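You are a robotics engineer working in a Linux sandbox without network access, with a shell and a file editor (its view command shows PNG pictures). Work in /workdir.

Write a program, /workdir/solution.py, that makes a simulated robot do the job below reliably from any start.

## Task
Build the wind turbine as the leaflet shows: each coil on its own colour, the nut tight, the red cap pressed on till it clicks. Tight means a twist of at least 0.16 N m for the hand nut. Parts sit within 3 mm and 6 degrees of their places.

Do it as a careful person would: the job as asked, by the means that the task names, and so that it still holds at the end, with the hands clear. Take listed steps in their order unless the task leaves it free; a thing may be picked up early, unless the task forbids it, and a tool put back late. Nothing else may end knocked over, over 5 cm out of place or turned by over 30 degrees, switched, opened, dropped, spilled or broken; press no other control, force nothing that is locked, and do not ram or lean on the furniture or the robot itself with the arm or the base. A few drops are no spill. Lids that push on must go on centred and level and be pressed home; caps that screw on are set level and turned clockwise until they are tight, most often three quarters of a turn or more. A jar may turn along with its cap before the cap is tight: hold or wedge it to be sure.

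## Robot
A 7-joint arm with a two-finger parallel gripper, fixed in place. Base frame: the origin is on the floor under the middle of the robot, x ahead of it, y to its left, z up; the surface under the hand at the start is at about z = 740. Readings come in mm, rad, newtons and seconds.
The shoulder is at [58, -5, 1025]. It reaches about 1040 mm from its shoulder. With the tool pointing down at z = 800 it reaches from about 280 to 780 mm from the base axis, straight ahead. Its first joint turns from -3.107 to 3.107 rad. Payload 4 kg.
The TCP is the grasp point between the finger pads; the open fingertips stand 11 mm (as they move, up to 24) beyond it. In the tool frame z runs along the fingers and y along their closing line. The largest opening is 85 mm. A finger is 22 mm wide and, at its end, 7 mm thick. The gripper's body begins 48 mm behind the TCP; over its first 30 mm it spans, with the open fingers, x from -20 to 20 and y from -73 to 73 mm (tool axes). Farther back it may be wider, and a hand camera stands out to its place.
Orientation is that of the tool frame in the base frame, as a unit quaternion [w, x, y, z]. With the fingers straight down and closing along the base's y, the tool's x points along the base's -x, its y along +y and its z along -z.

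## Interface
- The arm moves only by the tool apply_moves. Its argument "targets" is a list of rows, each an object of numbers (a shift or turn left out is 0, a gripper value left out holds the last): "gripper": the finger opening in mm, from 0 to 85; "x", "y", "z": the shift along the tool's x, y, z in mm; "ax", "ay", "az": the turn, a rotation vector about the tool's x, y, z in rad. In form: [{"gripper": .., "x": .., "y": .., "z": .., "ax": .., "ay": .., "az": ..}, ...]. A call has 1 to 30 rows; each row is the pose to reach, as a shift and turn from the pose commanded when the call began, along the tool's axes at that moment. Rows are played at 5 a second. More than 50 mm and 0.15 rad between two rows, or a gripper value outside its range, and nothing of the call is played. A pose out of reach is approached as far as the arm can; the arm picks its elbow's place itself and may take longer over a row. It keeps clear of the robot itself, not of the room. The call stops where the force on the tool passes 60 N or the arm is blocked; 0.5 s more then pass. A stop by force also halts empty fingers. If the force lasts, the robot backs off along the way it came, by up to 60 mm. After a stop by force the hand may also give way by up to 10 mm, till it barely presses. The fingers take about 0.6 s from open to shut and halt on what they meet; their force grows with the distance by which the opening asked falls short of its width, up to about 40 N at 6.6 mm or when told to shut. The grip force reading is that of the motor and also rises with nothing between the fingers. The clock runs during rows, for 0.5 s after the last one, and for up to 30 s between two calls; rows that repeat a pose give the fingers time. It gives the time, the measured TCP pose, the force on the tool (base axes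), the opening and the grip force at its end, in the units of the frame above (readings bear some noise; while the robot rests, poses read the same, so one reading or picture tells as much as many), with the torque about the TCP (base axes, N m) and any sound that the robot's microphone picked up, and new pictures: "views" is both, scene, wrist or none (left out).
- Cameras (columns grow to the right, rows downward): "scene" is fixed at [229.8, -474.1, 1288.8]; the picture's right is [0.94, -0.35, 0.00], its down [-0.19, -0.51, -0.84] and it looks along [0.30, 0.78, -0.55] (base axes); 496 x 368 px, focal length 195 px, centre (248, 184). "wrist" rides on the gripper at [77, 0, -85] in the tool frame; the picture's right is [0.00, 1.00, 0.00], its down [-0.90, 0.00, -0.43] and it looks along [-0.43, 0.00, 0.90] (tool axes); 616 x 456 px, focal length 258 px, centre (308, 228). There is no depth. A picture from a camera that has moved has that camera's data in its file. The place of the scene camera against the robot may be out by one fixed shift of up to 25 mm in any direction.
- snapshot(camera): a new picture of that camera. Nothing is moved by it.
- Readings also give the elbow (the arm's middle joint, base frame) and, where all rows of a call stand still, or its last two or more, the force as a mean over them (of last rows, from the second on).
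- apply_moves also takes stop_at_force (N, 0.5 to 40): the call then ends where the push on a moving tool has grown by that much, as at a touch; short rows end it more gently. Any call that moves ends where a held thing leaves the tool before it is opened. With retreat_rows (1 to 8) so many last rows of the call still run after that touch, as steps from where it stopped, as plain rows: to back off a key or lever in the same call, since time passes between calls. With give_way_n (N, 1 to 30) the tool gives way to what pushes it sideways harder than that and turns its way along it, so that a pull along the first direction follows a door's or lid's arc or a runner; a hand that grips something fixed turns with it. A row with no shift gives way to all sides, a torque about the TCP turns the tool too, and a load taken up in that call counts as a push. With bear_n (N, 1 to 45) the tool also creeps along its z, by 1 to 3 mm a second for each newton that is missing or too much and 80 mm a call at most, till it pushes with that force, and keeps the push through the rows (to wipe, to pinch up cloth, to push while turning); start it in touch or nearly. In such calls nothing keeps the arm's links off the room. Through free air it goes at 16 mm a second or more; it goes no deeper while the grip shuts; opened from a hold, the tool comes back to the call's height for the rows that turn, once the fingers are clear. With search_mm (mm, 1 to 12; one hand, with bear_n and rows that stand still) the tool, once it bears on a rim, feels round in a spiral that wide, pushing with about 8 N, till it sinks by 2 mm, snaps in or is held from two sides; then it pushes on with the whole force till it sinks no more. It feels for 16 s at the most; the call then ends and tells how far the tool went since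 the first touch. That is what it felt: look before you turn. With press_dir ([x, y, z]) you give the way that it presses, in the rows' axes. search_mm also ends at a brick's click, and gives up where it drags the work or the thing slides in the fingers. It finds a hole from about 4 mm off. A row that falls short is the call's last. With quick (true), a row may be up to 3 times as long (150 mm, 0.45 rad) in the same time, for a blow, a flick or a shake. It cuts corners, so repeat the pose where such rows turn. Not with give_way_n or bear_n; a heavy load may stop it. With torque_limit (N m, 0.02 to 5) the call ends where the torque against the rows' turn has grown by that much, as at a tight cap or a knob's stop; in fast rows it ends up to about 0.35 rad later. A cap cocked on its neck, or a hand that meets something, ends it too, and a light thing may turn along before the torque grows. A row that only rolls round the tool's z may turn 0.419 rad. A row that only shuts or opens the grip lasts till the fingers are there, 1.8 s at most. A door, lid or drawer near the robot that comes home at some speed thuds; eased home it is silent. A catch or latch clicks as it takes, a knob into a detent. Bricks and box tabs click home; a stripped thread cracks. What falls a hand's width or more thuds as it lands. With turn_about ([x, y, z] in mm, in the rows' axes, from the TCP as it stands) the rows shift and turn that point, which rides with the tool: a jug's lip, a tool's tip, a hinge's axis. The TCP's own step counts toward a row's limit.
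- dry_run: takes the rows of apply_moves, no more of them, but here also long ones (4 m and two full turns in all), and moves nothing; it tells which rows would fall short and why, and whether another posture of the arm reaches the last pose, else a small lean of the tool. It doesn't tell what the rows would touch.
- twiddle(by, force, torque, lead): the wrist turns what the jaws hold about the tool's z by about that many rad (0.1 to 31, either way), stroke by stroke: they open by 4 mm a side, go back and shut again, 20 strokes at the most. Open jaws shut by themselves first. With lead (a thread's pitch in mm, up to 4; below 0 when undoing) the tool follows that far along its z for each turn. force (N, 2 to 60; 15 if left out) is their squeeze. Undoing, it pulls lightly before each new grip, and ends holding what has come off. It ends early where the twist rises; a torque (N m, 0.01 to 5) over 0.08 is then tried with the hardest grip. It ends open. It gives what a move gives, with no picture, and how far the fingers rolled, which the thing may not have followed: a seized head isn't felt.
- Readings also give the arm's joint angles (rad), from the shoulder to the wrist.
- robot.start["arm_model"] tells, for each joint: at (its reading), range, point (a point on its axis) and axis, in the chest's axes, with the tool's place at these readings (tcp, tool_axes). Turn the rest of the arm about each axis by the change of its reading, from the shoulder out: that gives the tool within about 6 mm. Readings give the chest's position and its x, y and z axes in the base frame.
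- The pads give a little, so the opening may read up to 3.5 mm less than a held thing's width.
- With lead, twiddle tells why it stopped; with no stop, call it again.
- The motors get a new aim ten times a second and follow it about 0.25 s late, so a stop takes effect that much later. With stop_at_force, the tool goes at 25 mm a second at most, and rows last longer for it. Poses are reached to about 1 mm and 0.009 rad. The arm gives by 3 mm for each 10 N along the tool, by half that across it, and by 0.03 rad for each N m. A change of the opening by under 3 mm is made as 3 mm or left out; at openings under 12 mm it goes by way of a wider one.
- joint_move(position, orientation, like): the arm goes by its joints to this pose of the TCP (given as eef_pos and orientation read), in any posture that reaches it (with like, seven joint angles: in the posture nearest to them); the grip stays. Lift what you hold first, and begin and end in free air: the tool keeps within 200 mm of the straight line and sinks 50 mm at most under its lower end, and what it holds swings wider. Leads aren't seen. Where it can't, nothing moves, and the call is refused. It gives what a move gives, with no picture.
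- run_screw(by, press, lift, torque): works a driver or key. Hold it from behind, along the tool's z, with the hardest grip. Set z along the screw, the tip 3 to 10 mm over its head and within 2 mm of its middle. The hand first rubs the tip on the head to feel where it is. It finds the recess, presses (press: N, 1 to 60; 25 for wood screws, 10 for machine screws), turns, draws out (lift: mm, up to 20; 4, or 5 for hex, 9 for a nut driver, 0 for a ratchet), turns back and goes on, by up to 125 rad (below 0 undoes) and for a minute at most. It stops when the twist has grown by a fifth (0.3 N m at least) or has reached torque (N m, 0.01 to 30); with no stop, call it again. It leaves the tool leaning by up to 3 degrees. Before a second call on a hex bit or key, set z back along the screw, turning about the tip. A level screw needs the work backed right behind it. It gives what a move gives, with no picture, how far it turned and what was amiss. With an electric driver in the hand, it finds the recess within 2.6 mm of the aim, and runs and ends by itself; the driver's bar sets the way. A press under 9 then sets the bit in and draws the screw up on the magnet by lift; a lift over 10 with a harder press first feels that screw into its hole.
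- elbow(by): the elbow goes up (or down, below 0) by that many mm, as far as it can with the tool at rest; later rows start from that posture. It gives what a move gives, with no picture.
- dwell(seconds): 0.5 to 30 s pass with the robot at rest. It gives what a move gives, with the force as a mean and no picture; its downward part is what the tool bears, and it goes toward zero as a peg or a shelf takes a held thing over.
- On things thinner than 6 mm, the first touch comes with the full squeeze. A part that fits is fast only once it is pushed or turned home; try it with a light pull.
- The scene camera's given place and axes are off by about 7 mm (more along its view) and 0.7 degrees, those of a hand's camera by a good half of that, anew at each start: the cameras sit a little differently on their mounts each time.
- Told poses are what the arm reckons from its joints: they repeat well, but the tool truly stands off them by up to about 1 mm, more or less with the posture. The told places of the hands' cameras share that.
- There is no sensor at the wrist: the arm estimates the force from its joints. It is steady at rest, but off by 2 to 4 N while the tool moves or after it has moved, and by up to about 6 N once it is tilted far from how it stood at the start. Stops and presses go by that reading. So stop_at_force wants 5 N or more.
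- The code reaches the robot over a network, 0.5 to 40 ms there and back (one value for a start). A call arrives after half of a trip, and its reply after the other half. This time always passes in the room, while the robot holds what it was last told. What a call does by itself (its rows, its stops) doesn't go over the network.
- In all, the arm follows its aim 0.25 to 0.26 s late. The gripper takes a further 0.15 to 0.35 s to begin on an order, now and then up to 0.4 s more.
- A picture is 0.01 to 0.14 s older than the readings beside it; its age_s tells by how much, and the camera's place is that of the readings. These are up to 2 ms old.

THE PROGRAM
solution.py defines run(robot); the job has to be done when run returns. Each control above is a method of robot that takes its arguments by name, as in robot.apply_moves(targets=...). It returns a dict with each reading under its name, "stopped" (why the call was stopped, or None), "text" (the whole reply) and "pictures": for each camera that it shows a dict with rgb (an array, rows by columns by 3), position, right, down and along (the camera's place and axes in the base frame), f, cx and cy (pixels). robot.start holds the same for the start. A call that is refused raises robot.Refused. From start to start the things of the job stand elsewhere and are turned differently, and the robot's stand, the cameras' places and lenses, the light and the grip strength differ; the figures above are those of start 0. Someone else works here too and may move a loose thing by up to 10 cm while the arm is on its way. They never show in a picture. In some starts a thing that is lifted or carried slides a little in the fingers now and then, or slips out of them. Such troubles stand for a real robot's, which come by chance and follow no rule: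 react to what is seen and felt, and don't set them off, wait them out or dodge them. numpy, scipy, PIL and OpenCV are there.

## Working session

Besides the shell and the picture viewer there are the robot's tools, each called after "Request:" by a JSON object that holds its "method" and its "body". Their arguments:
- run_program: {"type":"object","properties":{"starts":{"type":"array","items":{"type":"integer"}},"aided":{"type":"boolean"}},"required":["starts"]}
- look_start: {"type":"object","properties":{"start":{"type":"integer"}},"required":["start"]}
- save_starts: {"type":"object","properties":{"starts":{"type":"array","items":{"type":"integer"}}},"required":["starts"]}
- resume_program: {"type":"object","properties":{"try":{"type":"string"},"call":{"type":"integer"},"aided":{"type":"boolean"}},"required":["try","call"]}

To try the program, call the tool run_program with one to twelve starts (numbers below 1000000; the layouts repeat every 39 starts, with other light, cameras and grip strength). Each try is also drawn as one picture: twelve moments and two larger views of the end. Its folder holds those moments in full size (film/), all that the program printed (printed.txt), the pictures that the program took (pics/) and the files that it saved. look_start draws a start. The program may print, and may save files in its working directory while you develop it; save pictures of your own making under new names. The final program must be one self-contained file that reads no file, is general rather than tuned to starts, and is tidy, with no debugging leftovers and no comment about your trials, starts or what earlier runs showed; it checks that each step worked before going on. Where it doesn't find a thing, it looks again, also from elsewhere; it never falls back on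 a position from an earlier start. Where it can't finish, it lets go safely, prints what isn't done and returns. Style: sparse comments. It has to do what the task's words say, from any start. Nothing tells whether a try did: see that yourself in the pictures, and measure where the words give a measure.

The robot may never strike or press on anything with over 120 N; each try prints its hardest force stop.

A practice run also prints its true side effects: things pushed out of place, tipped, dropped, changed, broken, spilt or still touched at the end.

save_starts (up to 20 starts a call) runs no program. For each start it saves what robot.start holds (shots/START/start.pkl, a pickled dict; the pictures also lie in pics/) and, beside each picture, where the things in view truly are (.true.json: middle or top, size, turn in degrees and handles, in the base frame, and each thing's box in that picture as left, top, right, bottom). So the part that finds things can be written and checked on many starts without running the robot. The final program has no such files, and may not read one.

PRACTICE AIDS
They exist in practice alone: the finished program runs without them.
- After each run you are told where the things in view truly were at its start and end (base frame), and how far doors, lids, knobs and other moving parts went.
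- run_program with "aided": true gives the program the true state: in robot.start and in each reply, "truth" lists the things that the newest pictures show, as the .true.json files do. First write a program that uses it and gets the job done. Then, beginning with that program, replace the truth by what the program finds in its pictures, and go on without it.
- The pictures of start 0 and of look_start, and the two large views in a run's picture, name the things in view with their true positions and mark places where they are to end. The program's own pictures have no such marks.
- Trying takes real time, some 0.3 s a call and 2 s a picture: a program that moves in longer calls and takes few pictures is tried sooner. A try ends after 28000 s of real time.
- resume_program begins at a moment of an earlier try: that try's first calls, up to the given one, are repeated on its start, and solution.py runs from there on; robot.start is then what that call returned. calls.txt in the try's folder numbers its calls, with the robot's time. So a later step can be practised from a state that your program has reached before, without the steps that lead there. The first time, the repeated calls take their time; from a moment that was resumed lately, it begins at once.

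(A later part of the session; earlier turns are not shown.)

```bash
cd /workdir; cat src/c_vision.py src/c2_survey.py
```

```text
# ---------------------------------------------------------------- seeing

def ray_hits_cylinders(eye, points, cylinders, beyond):
    """Whether the line from the eye to each point (or on past it) goes through a cylinder."""
    d = (points - eye)[:, None, :]
    o = eye[:2] - cylinders[:, :2]
    a, b = (d[..., :2] ** 2).sum(-1) + 1e-9, (d[..., :2] * o).sum(-1)
    square = b * b - a * ((o ** 2).sum(-1) - (cylinders[:, 2] - 0.45) ** 2)
    root = np.sqrt(np.maximum(square, 0))
    dz = np.where(abs(d[..., 2]) < 1e-6, 1e-6, d[..., 2])
    low, top = (cylinders[:, 3] + 0.45 - eye[2]) / dz, (cylinders[:, 4] - 0.45 - eye[2]) / dz
    enter = np.maximum(np.maximum((-b - root) / a, np.minimum(low, top)), 0)
    leave = np.minimum(np.minimum((-b + root) / a, np.maximum(low, top)), np.where(beyond, 9.0, 1.0)[..., None])
    return ((square > 0) & (enter < leave)).any(1)


def sample(image, uv):
    if not len(uv):
        return np.zeros(uv.shape[:-1])
    where = np.float32(uv).reshape(len(uv), -1, 2)
    return cv2.remap(image, where, None, cv2.INTER_LINEAR, borderMode=cv2.BORDER_REPLICATE).reshape(uv.shape[:-1])


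class View:
    """A wrist picture, with the tool's pose and the camera's mounting error applied."""

    def __init__(self, picture, opening, mount, gains):
        axes = np.c_[picture["right"], picture["down"], picture["along"]]
        self.told = frame(picture["position"], Rotation.from_matrix(axes).as_matrix())
        self.tool = self.told @ inv(LENS)
        self.f, self.centre = picture["f"], np.array([picture["cx"], picture["cy"]]) - 0.5
        self.opening = opening
        self.rgb = cv2.GaussianBlur(picture["rgb"].astype(np.float32), (0, 0), 0.6)
        self.tint(gains)
        self.remount(mount)

    def tint(self, gains):
        self.rgb *= np.float32(gains)
        self.channels = [self.rgb @ np.float32(weights) for weights in CHANNELS.values()]

    def remount(self, mount):
        self.pose = self.told @ frame(mount[:3], rot(mount[3:] / 100))
        self.eye = self.pose[:3, 3]

    def project(self, points):
        local = (points - self.eye) @ self.pose[:3, :3]
        return self.f * local[..., :2] / np.maximum(local[..., 2:], 1.0) + self.centre

    def shows(self, points, margin=1.2, beyond=False):
        """Whether points lie in the picture and clear of the hand (or, with beyond, of its backdrop too)."""
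        uv = self.project(points)
        inside = ((uv > 3) & (uv < np.array(self.rgb.shape[1::-1]) - 4)).all(-1)
        back = inv(self.tool)
        eye = carry(back, self.eye)
        d = carry(back, points) - eye
        d[abs(d) < 1e-6] = 1e-6
        for lo, hi in hand_boxes(self.opening):
            a, b = (lo - margin - eye) / d, (hi + margin - eye) / d
            enter, leave = np.minimum(a, b).max(-1), np.maximum(a, b).min(-1)
            inside &= ~((enter < leave) & (leave > 0) & (beyond | (enter < 1)))
        return inside

    def edges(self, shape, pose, others=()):
        """The shape's visible edge points (own frame), their picture normals, channels and signs."""
        eye = carry(inv(pose), self.eye)
        points, normals, tags = (shape.fallen if tilt_of(pose) > FALLEN else shape).edges(eye)
        world, outline = carry(pose, points), tags[:, 2] > 0
        seen = self.shows(world, beyond=outline) & ~ray_hits_cylinders(eye, points, shape.solids, outline)
        for thing in others:
            if gap(thing.at, pose[:3, 3]) < 300:
                alike = outline & (thing.shape is shape)
                seen &= ~ray_hits_cylinders(self.eye, world, thing.cylinders() + [0, 0, 1.5, 0, 0.5], alike)
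        across = unit(normals @ pose[:3, :3].T @ self.pose[:3, :2])
        return points[seen], across[seen], tags[seen, 0].astype(int), tags[seen, 1]

    def contrast(self, uv, across, channel, sign, width=0.75):
        """The step across each edge; uv has a row of trial places for each edge point."""
        uv, across = np.float32(uv), np.float32(across * width)[:, None]
        step = np.zeros(uv.shape[:-1], np.float32)
        for c in np.unique(channel):
            k = channel == c
            step[k] = sample(self.channels[c], uv[k] - across[k]) - sample(self.channels[c], uv[k] + across[k])
        return np.where(sign[:, None] == 0, abs(step), step * np.float32(sign)[:, None])

    def match(self, shape, pose, others, reach):
        """Pairs the shape's edge points with edges of the picture within reach pixels."""
        points, across, channel, sign = self.edges(shape, pose, others)
        uv, t = self.project(carry(pose, points)), np.arange(-reach, reach + 0.01, 0.25)
        step = self.contrast(uv[:, None] + across[:, None] * t[:, None], across, channel, sign)
        best = (step * (1 - 0.3 * (t / reach) ** 2)).argmax(1) if len(uv) else np.zeros(0, int)
        k, i = np.clip(best, 1, len(t) - 2), np.arange(len(uv))
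        before, peak, after = step[i, k - 1], step[i, k], step[i, k + 1]
        offset = t[k] + 0.25 * np.clip((before - after) / (2 * (before - 2 * peak + after) - 1e-6), -1, 1)
        good = (best == k) & (peak > 4)
        weight = np.minimum(peak[good] / 15, 1)
        return Match(self, points[good], (uv + across * offset[:, None])[good], across[good], weight, len(uv))


class Match(namedtuple("Match", "view points targets across weight visible")):
    def errors(self, pose):
        return ((self.view.project(carry(pose, self.points)) - self.targets) * self.across).sum(1)

    def met(self, pose):
        return (self.weight * (abs(self.errors(pose)) < 0.9)).sum()


Fit = namedtuple("Fit", "pose quality count")
ON_TABLE = (30, 30, 0, 0, 0, 1)


def better(likely, other):
    return other if other.quality > likely.quality + 0.15 else likely


def nudged(pose, x):
    return frame(pose[:3, 3] + x[:3], rot(x[3:]) @ pose[:3, :3])


def agreement(views, shape, pose, others, shifts, width=1.3):
    """For each shift of a pose, how many of its edge points meet an edge; and how many are in sight."""
    score, count = np.zeros(len(shifts)), 0
    for view in views:
        points, across, channel, sign = view.edges(shape, pose, others)
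        uv = view.project(carry(pose, points)[:, None] + shifts)
        score += np.tanh(view.contrast(uv, across, channel, sign, width) / 25).sum(0)
        count += len(points)
    return score, count


def search(views, shape, pose, others=(), span=6.0, turn=0.0, step=1.0, axes=np.eye(3)):
    """The best pose round a guess, on a grid of shifts along two of the axes and turns about the third."""
    ticks = [np.arange(-int(s / step), int(s / step) + 1) * step for s in np.broadcast_to(span, 2)]
    shifts = np.array(list(itertools.product(*ticks, [0]))) @ axes.T
    notch = 1.3 * step / shape.radius
    best = (-np.inf, pose)
    for a in sorted(np.arange(-int(turn / notch), int(turn / notch) + 1) * notch, key=abs):
        trial = nudged(pose, np.r_[0, 0, 0, axes[:, 2] * a])
        score, _ = agreement(views, shape, trial, others, shifts)
        if score.max() > best[0]:
            best = (score.max(), shifted(trial, shifts[score.argmax()]))
    return best[1]


def refine(views, shape, guess, others=(), freedom=ON_TABLE, reaches=(3.5, 2, 1.5), axes=np.eye(3)):
    """Fits a shape's edges; freedom is how far it may be off along the axes and about them."""
    freedom = np.array(freedom, float)
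    freedom[5] *= shape.period is not None or axes[:, 2] @ guess[:3, 2] < np.cos(FALLEN)
    free = np.eye(6)[freedom > 0] * freedom @ np.kron(np.eye(2), axes.T)
    x = np.zeros(len(free))
    for reach in reaches:
        matches = [view.match(shape, nudged(guess, x @ free), others, reach) for view in views]
        if sum(len(m.points) for m in matches) < 8:
            return Fit(guess, 0.0, sum(m.visible for m in matches))
        for _ in range(2):
            pose = nudged(guess, x @ free)
            weights = [m.weight / np.hypot(1, m.errors(pose) / (0.35 * reach)) for m in matches]

            def residuals(x):
                moved = nudged(guess, x @ free)
                return np.concatenate([m.errors(moved) * w for m, w in zip(matches, weights)] + [1.5 * x])

            x = least_squares(residuals, x, max_nfev=6).x
    pose, count = nudged(guess, x @ free), sum(m.visible for m in matches)
    return Fit(pose, sum(m.met(pose) for m in matches) / count, count)


def find_pegs(views, kind, pose):
    """Of the poses that look alike but for the pegs or the pin, the one at which the pictures show these."""
    if kind == "magnet disc":
        pegs = [polar(r, a, z) for r in (INNER_PEGS, OUTER_PEGS) for a in THIRDS for z in (11, 14, 17)]
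        poses = [pose @ flat([0, 0, 0], k * 30 * DEG) for k in range(4)]
    elif kind == "scoop" and tilt_of(pose) > FALLEN:
        pegs = [polar(SCOOP_ARC, 0.0, z) for z in (64, 66, 68)]
        poses = [pose, pose @ frame(UP * SCOOP_HEIGHT, rot([0, np.pi, 0]))]
    else:
        return pose
    pegs = (np.array(pegs)[:, None] + polar(1.5, THIRDS)).reshape(-1, 3)
    body = SHAPES[kind].solids[SHAPES[kind].solids[:, 2] != 3]
    slopes = [np.hypot(*np.gradient(v.channels[0])) for v in views]

    def roughness(trial):
        points, values = carry(trial, pegs), [0.0]
        for view, slope in zip(views, slopes):
            hidden = ray_hits_cylinders(carry(inv(trial), view.eye), pegs, body + [0, 0, 2, 0, 2], False)
            values += list(np.log1p(sample(slope, view.project(points[view.shows(points, 4) & ~hidden]))))
        return np.mean(values)

    return max(poses, key=roughness)


def calibrate(views, base, mount, height_freedom):
    """The camera's mounting error and the base's pose that best explain views of it, and the worst view's fit."""
    shape, x = SHAPES["base"], np.r_[mount, np.zeros(4)]

    def apply(x):
        for view in views:
            view.remount(x[:6])
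        return nudged(base, np.r_[x[6:8], x[8] * height_freedom, 0, 0, x[9] / 100])

    for reach in (3.5, 2.5, 1.5):
        pose = apply(x)
        starts = [search([v], shape, pose, (), 14, step=2) if reach > 3 else pose for v in views]
        matches = [v.match(shape, start, (), reach) for v, start in zip(views, starts)]

        def residuals(x):
            moved = apply(x)
            return np.concatenate([m.errors(moved) * m.weight for m in matches] + [x[:9] * 0.1])

        x = least_squares(residuals, x, loss="soft_l1", f_scale=0.4).x
    pose = apply(x)
    return x[:6], pose, min((m.met(pose) / m.visible for m in matches if m.visible > 60), default=0)


# ---------------------------------------------------------------- finding things on the table

CELL, CORNER, CELLS = 1.5, np.array([180.0, -720.0]), (600, 1060)


def radial_probes(*rings):
    """Point pairs (stronger, weaker) and a channel, from rings of (radius, radius, channel)."""
    return [(polar(strong, a), polar(weak, a), channel)
            for strong, weak, channel in rings for a in np.arange(16) * np.pi / 8]


# For each kind: the height at which to look, the probes, and the turns to try.
PROBES = {
    "base": (BASE_TOP, [(seat_offset(k) + polar(17, a), seat_offset(k) + polar(28, a), COLOURS[k % 3])
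                        for k in range(6) for a in k * 60 * DEG + np.arange(4) * np.pi / 2],
             np.arange(0, 180, 6) * DEG),
    "scoop": (45, [(polar(27, a), polar(r, a), "teal") for r in (15, 39) for a in np.linspace(0, np.pi, 9)]
              + [(polar(27, a), polar(27, b), "teal") for a, b in ((0, -0.6), (np.pi, np.pi + 0.6))],
              np.arange(0, 360, 12) * DEG),
    "magnet disc": (6, radial_probes((90, 80, "light"), (92, 68, "light")), [0]),
    "pegged disc": (5, radial_probes((80, 90, "light"), (68, 92, "light")), [0]),
    "cover disc": (5, radial_probes((80, 90, "warm")), [0]),
    "bearing": (12, radial_probes((13.6, 10.2, "light"), (6.9, 10.2, "light")), [0]),
    "bush": (10, radial_probes((8.5, 14.5, "yellow"), (8.5, 14.5, "warm")), [0]),
    "nut": (13, radial_probes((23, 13.5, "light"), (8, 1.5, "light")), [0]),
    "cap": (10, radial_probes((6, 15, "red")), [0]),
    **{c + " coil": (16, radial_probes((14.5, 22, c), (10, 2, c)), [0]) for c in COLOURS}}


class Chart:
    """Views laid over each other on a level grid, leaving out the hand and the built parts."""

    def __init__(self, views, table, built=()):
        self.views, self.table, self.layers = views, table, {}
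        self.masks = [self.weights(view, built) for view in views]

    def weights(self, view, built):
        """Per pixel: most where the table is seen steeply."""
        rows, columns = view.rgb.shape[:2]
        uv = np.stack(np.meshgrid(np.arange(2, columns, 4), np.arange(2, rows, 4)), -1) - 0.5
        rays = unit(np.dstack([(uv - view.centre) / view.f, np.ones(uv.shape[:2])])) @ view.pose[:3, :3].T
        weight = view.shows(view.eye + 400 * rays, margin=5) * np.maximum(-rays[..., 2], 0) ** 4
        for thing in built:
            cylinders = thing.cylinders() + [0, 0, 2, 0, 0]
            cylinders = cylinders[cylinders[:, 4] > self.table + 1]
            weight *= ~ray_hits_cylinders(view.eye, view.eye + rays.reshape(-1, 3) * 900, cylinders,
                                          False).reshape(weight.shape)
        return cv2.resize(weight.astype(np.float32), (columns, rows), interpolation=cv2.INTER_NEAREST)

    def warp(self, view, image, height):
        K = np.array([[view.f, 0, view.centre[0]], [0, view.f, view.centre[1]], [0, 0, 1]])
        plane = np.c_[[0, CELL, 0], [CELL, 0, 0], np.r_[CORNER, self.table + height] - view.eye]
        H = K @ view.pose[:3, :3].T @ plane
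        ahead = H[2, 0] * np.arange(CELLS[1]) + H[2, 1] * np.arange(CELLS[0])[:, None] + H[2, 2] > 0
        return cv2.warpPerspective(image, H, CELLS[::-1], flags=cv2.INTER_LINEAR | cv2.WARP_INVERSE_MAP) * ahead

    def layer(self, channel, height):
        if (channel, height) not in self.layers:
            total, weight = np.zeros(CELLS, np.float32), np.full(CELLS, 1e-4, np.float32)
            for view, mask in zip(self.views, self.masks):
                total += self.warp(view, view.channels[CHANNEL_INDEX[channel]] * mask, height)
                weight += self.warp(view, mask, height)
            self.layers[channel, height] = np.where(weight > 0.02, total / weight, np.float32(np.nan))
        return self.layers[channel, height]

    def value(self, channel, height, point):
        return sample(self.layer(channel, height), ((point[:2] - CORNER) / CELL)[None, ::-1])[0]

    def candidates(self, kind):
        """Poses on the table at which a kind's probes answer, with their scores, the best first."""
        height, probes, turns = PROBES[kind]
        pad = 66
        layers = {c: np.pad(self.layer(c, height), pad, constant_values=np.nan) for c in {p[2] for p in probes}}

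        def moved(channel, offset):
            i, j = np.round(offset[:2] / CELL).astype(int) + pad
            return layers[channel][i:i + CELLS[0], j:j + CELLS[1]]

        best, yaw = np.zeros(CELLS, np.float32), np.zeros(CELLS)
        for turn in turns:
            R, score = rot(UP * turn), np.zeros(CELLS, np.float32)
            for strong, weak, channel in probes:
                step = moved(channel, R @ strong) - moved(channel, R @ weak)
                score += np.fmin(np.fmax(step, -25), 25 + 0.1 * np.fmax(step, 0))
            yaw[score > best] = turn
            best = np.maximum(best, score)
        while best.max() > 5 * len(probes):
            i, j = np.unravel_index(best.argmax(), CELLS)
            yield flat(np.r_[CORNER + CELL * np.array([i, j]), self.table], yaw[i, j]), best[i, j] / len(probes) / 25
            cv2.circle(best, (int(j), int(i)), int(SHAPES[kind].radius / CELL), 0, -1)

    def best_views(self, point, count=3):
        seeing = [v for v in self.views if v.shows(point + UP * 10, margin=5)]
        return sorted(seeing, key=lambda v: gap(v.eye, point))[:count]

    def examine(self, kind, guess, others):
        shape, views = SHAPES[kind], self.best_views(guess[:3, 3])
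        if not views:
            return Fit(guess, 0.0, 0)
        turn = {"scoop": 14 * DEG, "base": 6 * DEG}.get(kind, 0.0)
        guess = search(views, shape, guess, others, 4.5, turn, 1.5)
        if kind.endswith("disc"):
            guess = search(views, shape, guess, others, 0, 60 * DEG, 1.5)
        fit = refine(views, shape, guess, others, reaches=(2, 1.5))
        return fit._replace(pose=find_pegs(views, kind, fit.pose))

    def find(self, wanted, known, least=0.5):
        """Up to the wanted number of each kind, best fits first, clear of what is known."""
        things = list(known)
        for group in (["base"], ["cover disc"], ["magnet disc", "pegged disc"], ["scoop"],
                      [c + " coil" for c in COLOURS] + ["bearing", "bush", "cap"], ["nut"]):
            fits = []
            for kind in filter(wanted.get, group):
                clear = (c for c in self.candidates(kind) if not any(overlap(Thing(kind, c[0]), t) for t in things))
                for guess, score in itertools.islice(clear, wanted[kind] + 5):
                    fit = self.examine(kind, guess, things)
                    fits.append((fit.quality * min(score, 1), Thing(kind, fit.pose)))
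            left = dict(wanted)
            for merit, thing in sorted(fits, key=lambda f: -f[0]):
                thing.merit = merit  #dbg
                if merit > least and left[thing.kind] and not any(overlap(thing, t) for t in things):
                    left[thing.kind] -= 1
                    things.append(thing)
        return things[len(known):]

    def stub_behind(self, base):
        """Whether the black stub on the base's rim is on the side of its -x."""
        ahead, behind = (self.value("light", 12, carry(base.pose, np.array([x, 0, 0]))) for x in (93, -93))
        return behind < ahead

    def clutter(self, things):
        """Points on whatever else stands on or behind the table, and the cells of bare table."""
        bare = np.zeros(CELLS, bool)
        for view, mask in zip(self.views, self.masks):
            rgb = cv2.blur(view.rgb, (3, 3))
            light = rgb.mean(2)
            grey = (np.ptp(rgb, axis=2) < 0.1 * light + 2) & (mask > 0.05)
            level = np.median(light[:len(light) // 2][grey[:len(light) // 2]])
            grey &= (light > 0.55 * level) & (light < 1.28 * level)
            grey = cv2.morphologyEx(grey.astype(np.float32), cv2.MORPH_OPEN, np.ones((9, 9)))
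            bare |= self.warp(view, grey, 0) > 0.5
        bare = bare.astype(np.uint8)
        for thing in things:
            i, j = ((thing.at[:2] - CORNER) / CELL).astype(int)
            cv2.circle(bare, (int(j), int(i)), int((thing.shape.radius + 14) / CELL), 1, -1)
        _, labels, stats, _ = cv2.connectedComponentsWithStats(cv2.morphologyEx(bare, cv2.MORPH_OPEN, disk(5)))
        bare = (labels > 0) & (stats[labels, cv2.CC_STAT_AREA] > 15000)
        bare = cv2.morphologyEx(bare.astype(np.uint8), cv2.MORPH_CLOSE, disk(17)) > 0
        depth = distance_transform_edt(~bare)[::8, ::8] * CELL
        behind = np.maximum.accumulate(bare, 0)[::8, ::8] & (depth > 3) & (depth < 200)
        tops = self.table + np.minimum(10 + 1.7 * depth[behind], 270)
        return np.c_[CORNER + 8 * CELL * np.argwhere(behind), tops], bare


def disk(radius):
    return cv2.getStructuringElement(cv2.MORPH_ELLIPSE, (2 * radius + 1,) * 2)


def overlap(a, b):
    if gap(a.at, b.at) > a.shape.radius + b.shape.radius:
        return False
    p, q = a.cylinders(), b.cylinders()
    apart = np.linalg.norm(p[:, None, :2] - q[:, :2], axis=-1) - p[:, None, 2] - q[:, 2]
    apart = np.maximum(apart, np.maximum(p[:, None, 3] - q[:, 4], q[:, 3] - p[:, None, 4]))
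    return apart.min() < -3 or (a.kind == b.kind and np.linalg.norm(a.at - b.at) < 20)


def white_balance(views, table):
    """Gains that make the table grey, with a brightness of 130."""
    points = np.array([(x, y, table) for x in range(420, 780, 10) for y in range(-400, 600, 10)], float)
    colours = []
    for view in views:
        u, v = view.project(points[view.shows(points, margin=5)]).astype(int).T
        colours.append(view.rgb[v, u])
    colours = np.concatenate(colours) + 1
    tint = np.median(colours / colours.mean(1, keepdims=True), 0)
    return 130 / tint / np.median(colours.mean(1))
```

```bash
cd /workdir; cat src/c3_stray.py src/d_arm.py src/f_scout.py
```

```text
# ---------------------------------------------------------------- finding a part that has fallen

def grid(*ticks):
    return np.array(list(itertools.product(*ticks)), float)


def resting(kind, tilts, turns=24):
    """Poses of a part at these tilts, with its middle over the origin and its lowest point level with that."""
    poses = []
    for tilt in tilts:
        pose = frame([0, 0, 0], rot([tilt * DEG, 0, 0])) @ frame(-UP * SHAPES[kind].height / 2)
        pose = raised(pose, -Thing(kind, pose).bottom)
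        count = turns if abs(tilt) == 90 else 24 if tilt or kind == "scoop" else 1
        poses += [flat([0, 0, 0], k * 15 * DEG) @ pose for k in range(count)]
    return poses


def scan(views, kind, tilts, points, others, width):
    """For each resting pose, its best merit over the points and the pose at that point; the best come first."""
    centre, found = points.mean(0), []
    for pose in resting(kind, tilts, 24 if kind == "cap" else 12):
        score, count = agreement(views, SHAPES[kind], shifted(pose, centre), others, points - centre, width)
        found.append((score.max() / (count + 30), shifted(pose, points[score.argmax()])))
    return sorted(found, key=lambda f: -f[0])


def suspects(chart, kind, things, bare, near):
    """Things on the table or on a plate that may be the part; first those that look it, and are near a point."""
    shape, found = SHAPES[kind], []
    tilts = (0, 90) if shape.radius < 20 else (0, 90, -90) if kind == "scoop" else (0, 7)
    ticks = np.arange(-30, 30, 2 if shape.radius < 20 else 3)
    plates = [t for t in things if t.shape.radius > 80]
    plates = [t for t in plates if not t.built] + [t for t in plates if t.built][-1:]
    tiles = [*(np.r_[CORNER + 30, chart.table] + 60 * grid(range(15), range(26), [0])),
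             *(t.at + d for t in plates for d in grid((-60, 0, 60), (-60, 0, 60), [t.shape.thickness]))]
    for centre in tiles:
        points = centre + grid(ticks, ticks, [0])
        free = bare[tuple(((points[:, :2] - CORNER) / CELL).astype(int).clip(0, np.array(CELLS) - 1).T)]
        for t in things:
            if -30 < centre[2] - t.at[2] < (4 if t.shape.radius > 80 else t.shape.height - 11):
                free &= np.linalg.norm((points - t.middle)[:, :2], axis=1) > t.shape.radius
        if free.any() and (views := chart.best_views(centre)):
            merit, pose = scan(views, kind, tilts, points[free], [t for t in things if t.built], 1.3)[0]
            found.append((merit - min(gap(centre, near) / 2500, 0.15), Thing(kind, pose)))
    ranked = [thing for _, thing in sorted(found, key=lambda f: -f[0])]
    return [t for k, t in enumerate(ranked[:20]) if all(gap(t.middle, u.middle) > shape.radius for u in ranked[:k])]


def settled(part, levels):
    """The pose of a part if it stood or lay flat on the nearest of some levels."""
    tilt, middle = tilt_of(part.pose), part.middle
    line = unit(np.cross(UP, part.pose[:3, 2]))
    pose = frame(middle, rot(line * -wrap(tilt, np.pi / 2))) @ frame(-middle) @ part.pose
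    bottom = Thing(part.kind, pose).bottom
    return raised(pose, min(levels - bottom, key=abs))


def fit_stray(views, guess, others, table):
    """Fits a part that may lie, lean or stand on something, near a guess."""
    kind, shape, fits = guess.kind, guess.shape, []
    tilts = {"scoop": (0, 20, -20, 75, -75, 90, -90), "cap": (0, 25, 65, 90, 135, 170)}.get(
        kind, (0, 25, 45, 65, 90) if shape.radius < 20 else (0, 5, 10))
    points = np.r_[guess.middle[:2], guess.bottom] + grid(range(-10, 11, 2), range(-10, 11, 2), range(-8, 17, 4))
    for pose in [guess.pose] + [pose for _, pose in scan(views, kind, tilts, points, others, 2.2)[:5]]:
        for reaches in ((5, 3.5), (2.5, 1.5)):
            if kind.endswith("disc"):
                pose = search(views, shape, pose, others, 0, 60 * DEG, axes=pose[:3, :3])
            fit = refine(views, shape, pose, others, (5, 5, 5, 0.3, 0.3, 0.3), reaches, pose[:3, :3])
            pose = fit.pose
        fits.append(fit)
    free = max(fits, key=lambda f: f.quality - (Thing(kind, f.pose).bottom < table - 3))
    levels = np.array([table] + [t.at[2] + t.shape.thickness for t in others
                                 if t.shape.radius > 80 and gap(t.at, guess.middle) < 95])
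    fit = better(refine(views, shape, settled(Thing(kind, free.pose), levels), others), free)
    log("   stray", kind, "free", round(free.quality, 2), Thing(kind, free.pose).middle, round(tilt_of(free.pose) / DEG), "->", round(fit.quality, 2), Thing(kind, fit.pose).middle, round(tilt_of(fit.pose) / DEG), fit.count)  #dbg
    return fit._replace(pose=find_pegs(views, kind, fit.pose))
# ---------------------------------------------------------------- moving

GIVE = 0.3  # mm per newton along the tool


class Arm:
    """Moves the tool to poses in the base frame and keeps track of the commanded one."""

    def __init__(self, robot):
        self.robot, self.bias, self.heard = robot, np.eye(4), ""
        self.note(robot.start)
        self.aim = self.pose.copy()

    def note(self, reply):
        w, x, y, z = reply["orientation"]
        self.reply, self.opening = reply, reply["grip_width"]
        self.force = np.array(reply["ft_force"])
        self.heard += str(reply.get("heard") or "")
        if reply.get("heard"):  #dbg
            log("HEARD", reply["heard"])  #dbg
        self.pose = frame(reply["eef_pos"] + self.bias[:3, 3],
                          self.bias[:3, :3] @ Rotation.from_quat([x, y, z, w]).as_matrix())

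    def settle(self, reply, aim=None):
        self.note(reply)
        short = bool(reply["stopped"]) or "out of reach" in reply["text"]
        if short:  #dbg
            log("SHORT", reply["stopped"] or reply["text"][-200:].replace("\n", " | "))  #dbg
        if aim is None or short:
            self.aim = self.pose.copy()
        else:
            # The arm lands with some scatter round what was commanded, so small errors count only a little.
            error = np.r_[(self.pose - aim)[:3, 3], rotvec(self.pose[:3, :3] @ aim[:3, :3].T)]
            share = 1.0 if np.linalg.norm(error[:3]) > 2.5 else 0.15
            self.aim = nudged(aim, error * share * (np.linalg.norm(self.force) < 4.5))
        return not short

    def play(self, poses, opening=None, **options):
        """Runs through the poses, a row each; tells whether the last was reached."""
        for start in range(0, len(poses), 30):
            chunk, rows = poses[start:start + 30], []
            for pose in chunk:
                step = inv(self.aim) @ pose
                values = np.r_[step[:3, 3], rotvec(step[:3, :3])]
                rows.append(dict(zip(("x", "y", "z", "ax", "ay", "az"), values.tolist())))
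                if opening is not None:
                    rows[-1]["gripper"] = float(opening)
            if not self.settle(self.robot.apply_moves(targets=rows, **options), chunk[-1]):
                return False
        return True

    def line(self, goal, step=25.0, rest=0, **options):
        return self.play(steps(self.aim, goal, step, 0.12) + [goal] * rest, **options)

    def rise(self, by, **options):
        return self.line(raised(self.aim, by), **options)

    def grip(self, opening):
        self.play([self.aim] * 3, max(opening, 0))

    def bear(self, force, **options):
        """Presses straight down with a force, then eases off."""
        down = (-self.aim[2, :3]).tolist()
        self.settle(self.robot.apply_moves(targets=[{}] * 6, bear_n=force, press_dir=down, **options))
        log("   bear", force, options, self.pose[:3, 3], self.force, self.reply["text"].split("chest axes")[1][55:].replace("\n", " | "))  #dbg
        rest, self.aim = self.aim, raised(self.aim, -GIVE * max(self.force[2], 0))
        self.line(rest)

    def roll(self, by, opening, sink=0.0, **options):
        """Sets the grip, then turns about the tool's z; tells how far, and whether all the way."""
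        start, before = raised(self.aim, -sink), to_state(self.aim)[3]
        n = int(abs(by) / 0.41) + 1
        done = self.play([self.aim] + [start @ flat([0, 0, 0], by * k / n) for k in range(not sink, n + 1)],
                         opening, **options)
        log("   roll", round(by, 2), done, round(before - to_state(self.pose)[3], 2), self.pose[:3, 3], self.force, self.reply["wrist_torque"], self.opening)  #dbg
        return before - to_state(self.pose)[3], done

    def elbow_up(self, goal):
        """Goes to a pose by the joints, in the posture that the planning assumes."""
        x, y, z, w = Rotation.from_matrix(goal[:3, :3]).as_quat().tolist()
        like = posture(goal[:3, 3], goal[:3, :3])[0].tolist()
        self.settle(self.robot.joint_move(position=goal[:3, 3].tolist(), orientation=[w, x, y, z], like=like))

    def mind_elbow(self, in_free_air):
        if in_free_air and abs(wrap(self.reply["joint angles"][2])) > 0.5 and gap(self.aim[:3, 3], SHOULDER) > 380:
            self.elbow_up(self.aim)
        elif self.reply["elbow"][2] < posture(self.aim[:3, 3], self.aim[:3, :3])[2][2] - 14:
            self.note(self.robot.elbow(by=200))

    def picture(self):
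        self.note(self.robot.apply_moves(targets=[{}], views="wrist"))
        return self.reply["pictures"]["wrist"]

    def adopt(self, tool):
        """Learns the readings' offset from a picture's data, which do not have it."""
        log("   pic", pose_error(tool, self.aim), "q", np.round(self.reply["joint angles"], 1), "F", self.force)  #dbg
        error = 0.3 * np.r_[(tool - self.pose)[:3, 3], rotvec(tool[:3, :3] @ self.pose[:3, :3].T)]
        self.bias, self.aim, self.pose = nudged(self.bias, error), nudged(self.aim, error), tool.copy()
# ---------------------------------------------------------------- getting about and looking

TABLE = 740.0
# Rounds of pictures over the table: the hand's x values and y values.
OVERVIEWS = (((366, 586), (-300, -50, 200, 450)), ((358, 620), (-380, -150, 80, 310, 520)),
             ((374, 520, 660), (-330, -110, 110, 330, 500)))


class Scout:
    """Keeps the bench's picture of the table true."""

    def __init__(self, robot):
        self.arm, self.bench = Arm(robot), Bench(TABLE)
        self.mount, self.gains = np.zeros(6), np.ones(3)
        self.held = self.in_hand = self.target = None
        self.calibrated, self.stale, self.doubted, self.rounds = False, True, [], 0

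    def spheres(self, opening=None):
        """The hand and what it holds."""
        spheres = hand_spheres(round(max(opening or 0, self.arm.opening)))
        if self.held:
            hull = self.held.shape.spheres()
            spheres = np.vstack([spheres, np.c_[carry(self.in_hand, hull[:, :3]), hull[:, 3]]])
        return spheres

    def travel(self, goal, opening=None):
        spheres = self.spheres(opening)
        self.arm.mind_elbow(lowest(self.arm.aim[None], spheres)[0] > self.bench.table + SHAFT_TOP + 20)
        poses = self.bench.route(self.arm.aim, goal, spheres, self.bench.besides(self.held))
        poses = [row for a, b in zip([self.arm.aim] + poses, poses) for row in steps(a, b, 48, 0.145)]
        log("travel", len(poses), "rows to", to_state(goal) / [1, DEG, 1, DEG, DEG])  #dbg
        if not self.arm.play(poses, opening):
            raise Trouble(self.arm.reply["stopped"] or "the arm fell short on its way")

    def back_off(self):
        """Goes straight up as far as is free, since things may no longer be where they were."""
        poses = np.array([raised(self.arm.aim, d) for d in range(0, 300, 15)])
        clear = self.bench.clearance(poses, self.spheres(), self.bench.besides(self.held))
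        free = (clear >= min(clear[0], 1)) & (posture(poses[:, :3, 3], poses[:, :3, :3])[1] > 0.05)
        count = np.cumprod(free & (poses[:, 2, 3] < self.bench.table + 300)).sum()
        if count > 1:
            self.arm.line(poses[count - 1], 5, stop_at_force=15)

    def picture(self):
        picture = self.arm.picture()
        view = View(picture, self.arm.opening, self.mount, self.gains)
        self.arm.adopt(view.tool)
        if self.held:
            self.held.pose = view.tool @ self.in_hand
        keep(self, view, picture)  #dbg
        return view

    def look(self):
        """Takes a picture, and notes if something in it is no longer where it was."""
        view, bench = self.picture(), self.bench
        for thing in bench.loose() + [bench.plate()]:
            if thing is self.held or gap(thing.at, view.eye) > 300 or any(gap(thing.at, p) < 5 for p in self.doubted):
                continue
            match = view.match(thing.shape, thing.pose, bench.besides(thing), 3)
            if match.visible >= 25 and match.weight.sum() < 0.25 * match.visible:
                log("DOUBT", thing.kind, thing.at, match.visible, match.weight.sum())  #dbg
                self.doubted.append(thing.at)
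                self.stale = True
        return view

    def overview(self):
        columns, rows = OVERVIEWS[self.rounds % len(OVERVIEWS)]
        self.rounds += 1
        views = []
        for k, x in enumerate(columns):
            for y in rows[::-1] if k % 2 else rows:
                tool = frame([x, y, self.bench.table + 300], attitude(0, -25 * DEG))
                if self.bench.clearance(tool[None], hand_spheres(85), self.bench.things)[0] > 12:
                    self.travel(tool, 85)
                    views.append(self.picture())
        return views

    def from_above(self):
        """A picture of the stack, taken clear over the shaft."""
        self.travel(frame(self.bench.things[0].at + [-70, 0, 300], attitude(0, -22 * DEG)), 85)
        return self.picture()

    def viewpoint(self, points, yaw, lean, top):
        """A free pose with the given attitude that shows the points from near by, below a line in the picture."""
        centre, ticks = points.mean(0), np.arange(-200, 201, 25)
        places = np.array([(x, y, z) for x in ticks for y in ticks for z in (105, 135, 170)]) + centre
        tools = np.tile(frame(centre, attitude(yaw + azimuth(centre), lean)), (len(places), 1, 1))
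        tools[:, :3, 3] = places
        lenses = tools @ LENS
        local = (points - lenses[:, None, :3, 3]) @ lenses[:, :3, :3]
        u, v = np.moveaxis(local[..., :2] / local[..., 2:].clip(1), -1, 0)
        score = ((abs(u) < 1.05) & (v > -top) & (v < 0.15)).mean(1) - np.linalg.norm(local, axis=-1).mean(1) / 400
        best = tools[np.argsort(-score)[:150]]
        free = self.bench.clearance(best, hand_spheres(85), self.bench.things) > 22
        free &= lowest(best, hand_spheres(85)) > self.bench.table + CRUISE
        free &= posture(best[:, :3, 3], best[:, :3, :3])[1] > 0.12
        return best[free][0] if free.any() else None

    def close_views(self, points, attitudes, top=0.8):
        for yaw, lean in attitudes:
            tool = self.viewpoint(points, yaw * DEG, lean * DEG, top)
            if tool is not None:
                self.travel(tool, 85)
                yield self.picture()

    def unfold(self):
        arm = self.arm
        arm.rise(TABLE + 340 - arm.aim[2, 3])
        arm.line(frame(SHOULDER + polar(370, azimuth(arm.aim[:3, 3]), 85), arm.aim[:3, :3]))
        arm.elbow_up(frame([400, -200, TABLE + 360], attitude(0, 0)))

    def learn_camera(self, views):
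        """Finds the base, and from its coloured seats how the camera sits and how high the table is."""
        bench = self.bench
        gains = white_balance(views, TABLE)
        self.gains = self.gains * gains
        for view in views:
            view.tint(gains)
        chart = Chart(views, TABLE)
        bench.things = chart.find({"base": 1}, [], least=0.2)
        if not bench.things:
            raise Trouble("the base was not found")
        base = bench.things[0]
        base.built = True
        near = chart.best_views(base.at, 5) + [self.from_above()]
        self.adjust(views + near, near, 0.0)
        chart = Chart(views, TABLE)
        bench.things += chart.find({k: 1 for k in KIT if k.endswith("disc")}, bench.things)
        bench.set_clutter(*chart.clutter(bench.things))
        if chart.stub_behind(base):
            base.pose = base.pose @ flat([0, 0, 0], np.pi)
        for view in self.close_views(carry(base.pose, polar(75, np.arange(12) * 30 * DEG, BASE_TOP)),
                                     ((0, -25), (90, 0), (140, 30), (150, 0), (-90, 0), (-140, 30))):
            near.append(view)
            if refine([view], base.shape, search([view], base.shape, base.pose, (), 14, step=2)).quality < 0.3:
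                raise Trouble("the base has been moved")
        self.adjust(views + near, near, 1.0)
        bench.table, self.calibrated = base.at[2], True

    def adjust(self, views, near, height_freedom):
        base = self.bench.things[0]
        mount, base.pose, quality = calibrate(near, base.pose, self.mount, height_freedom)
        log("calibrated", mount, base.at, yaw_of(base.pose) / DEG, quality, len(near))  #dbg
        if quality < 0.6:
            raise Trouble("the pictures of the base do not agree")
        self.mount = mount
        for view in views:
            view.remount(mount)

    def survey(self):
        """Looks over the whole table and lists the loose parts afresh; what has moved gets a closer look."""
        bench, views = self.bench, self.overview()
        known = bench.besides(self.target) if self.calibrated else None
        if self.calibrated:
            self.find_stack(views)
        else:
            self.learn_camera(views)
        stack = bench.stack()
        chart = Chart(views, bench.table, stack[1:])
        bench.things = stack + chart.find(bench.missing(stack), stack)
        bench.set_clutter(*chart.clutter(bench.things))
        for part in bench.loose() if known else ():
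            if not any(t.kind == part.kind and np.linalg.norm(t.at - part.at) < 5 for t in known):
                bench.things.remove(part)
                self.inspect(part)
        log("SURVEY missing", {k: n for k, n in bench.missing(bench.things).items() if n})  #dbg
        for t in bench.loose():  #dbg
            log("   found", t.kind, t.at, round(yaw_of(t.pose) / DEG, 1), round(getattr(t, "merit", 0), 2))  #dbg
        return chart

    def find_stack(self, views):
        plate = self.bench.plate()
        near = Chart(views, plate.at[2]).best_views(plate.at)
        found = self.track(near) or self.track(near, 8, 1.5) or self.track(near, 110, 2.5)
        if not (found and self.track([self.from_above()], 3)):
            raise Trouble("the base was not found again")

    def inspect(self, guess):
        """Looks from all round at what may be a part, and lists it if it is one."""
        bench, points = self.bench, guess.middle + polar(min(guess.shape.radius, 25), np.arange(6) * 60 * DEG)
        bench.things.append(guess)
        views = list(self.close_views(points, ((135, 15), (70, 5), (0, -25), (-70, 5), (-135, 15)), 0.3))
        bench.things.remove(guess)
        fit = fit_stray(views, guess, bench.things, bench.table)
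        part = Thing(guess.kind, fit.pose)
        if fit.quality > 0.5 and all(np.linalg.norm(t.middle - part.middle) > 10 for t in bench.things):
            bench.things.append(part)

    def hunt(self, chart, near):
        """Looks for the parts that are neither built in nor standing on the table."""
        bench = self.bench
        for kind in filter(bench.missing(bench.things).get, KIT):
            for guess in suspects(chart, kind, bench.things, bench.ever_bare, near)[:5]:
                log("SUSPECT", kind, guess.middle, round(tilt_of(guess.pose) / DEG))  #dbg
                if bench.missing(bench.things)[kind]:
                    self.inspect(guess)

    def track(self, views, span=0, step=1.0):
        """Updates where the stack stands, from its top plate; false if the views show that it is not there."""
        plate = self.bench.plate()
        others, guess = self.bench.besides(plate), plate.pose
        if span:
            guess = search(views, plate.shape, guess, others if span < 20 else (), span, 10 * DEG, step)
        fit = refine(views, plate.shape, guess, others if span < 20 else (), (2, 2, 1, 0, 0, 0.05))
        log("   track", plate.kind, pose_error(fit.pose, plate.pose), round(fit.quality, 2), fit.count)  #dbg
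        if fit.quality > 0.45 and fit.count >= 25:
            self.bench.move_stack(fit.pose @ inv(plate.pose))
        return fit.quality > 0.45 or fit.count < 12 and not span

    def watch_stack(self):
        """Looks at the stack from where the hand is, since the arm's small errors change with its posture."""
        view = self.look()
        if not (self.track([view]) or self.track([view], 8)):
            raise Trouble("the base has been moved")
        return view

    def sight(self, part, views, span):
        """Updates where a loose part stands."""
        if self.stale:
            raise Trouble("something has been moved")
        others = self.bench.besides(part)
        guess = search(views, part.shape, part.pose, others, span, 4 * DEG * bool(part.shape.period or part.slant))
        fit = refine(views, part.shape, guess, others, reaches=(2, 1.5))
        log("   sight", part.kind, pose_error(fit.pose, part.pose), round(fit.quality, 2), fit.count)  #dbg
        if fit.count < 15:
            return
        if fit.quality < (0.45 if part.slant < 0.3 else 0.3):
            raise Trouble(f"the {part.kind} is not where it was")
        part.pose = fit.pose

    def seated(self, seat, views, part=None):
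        """Whether the pictures show a part in its seat."""
        fit = refine(views, SHAPES[seat.kind], seat.pose, self.bench.besides(part), (2, 2, 1, 0, 0, 0.05))
        log("   placed", seat.kind, pose_error(fit.pose, seat.pose), round(fit.quality, 2), fit.count)  #dbg
        return fit.quality > 0.35 and np.linalg.norm(fit.pose[:3, 3] - seat.pose[:3, 3]) < 2.8
```

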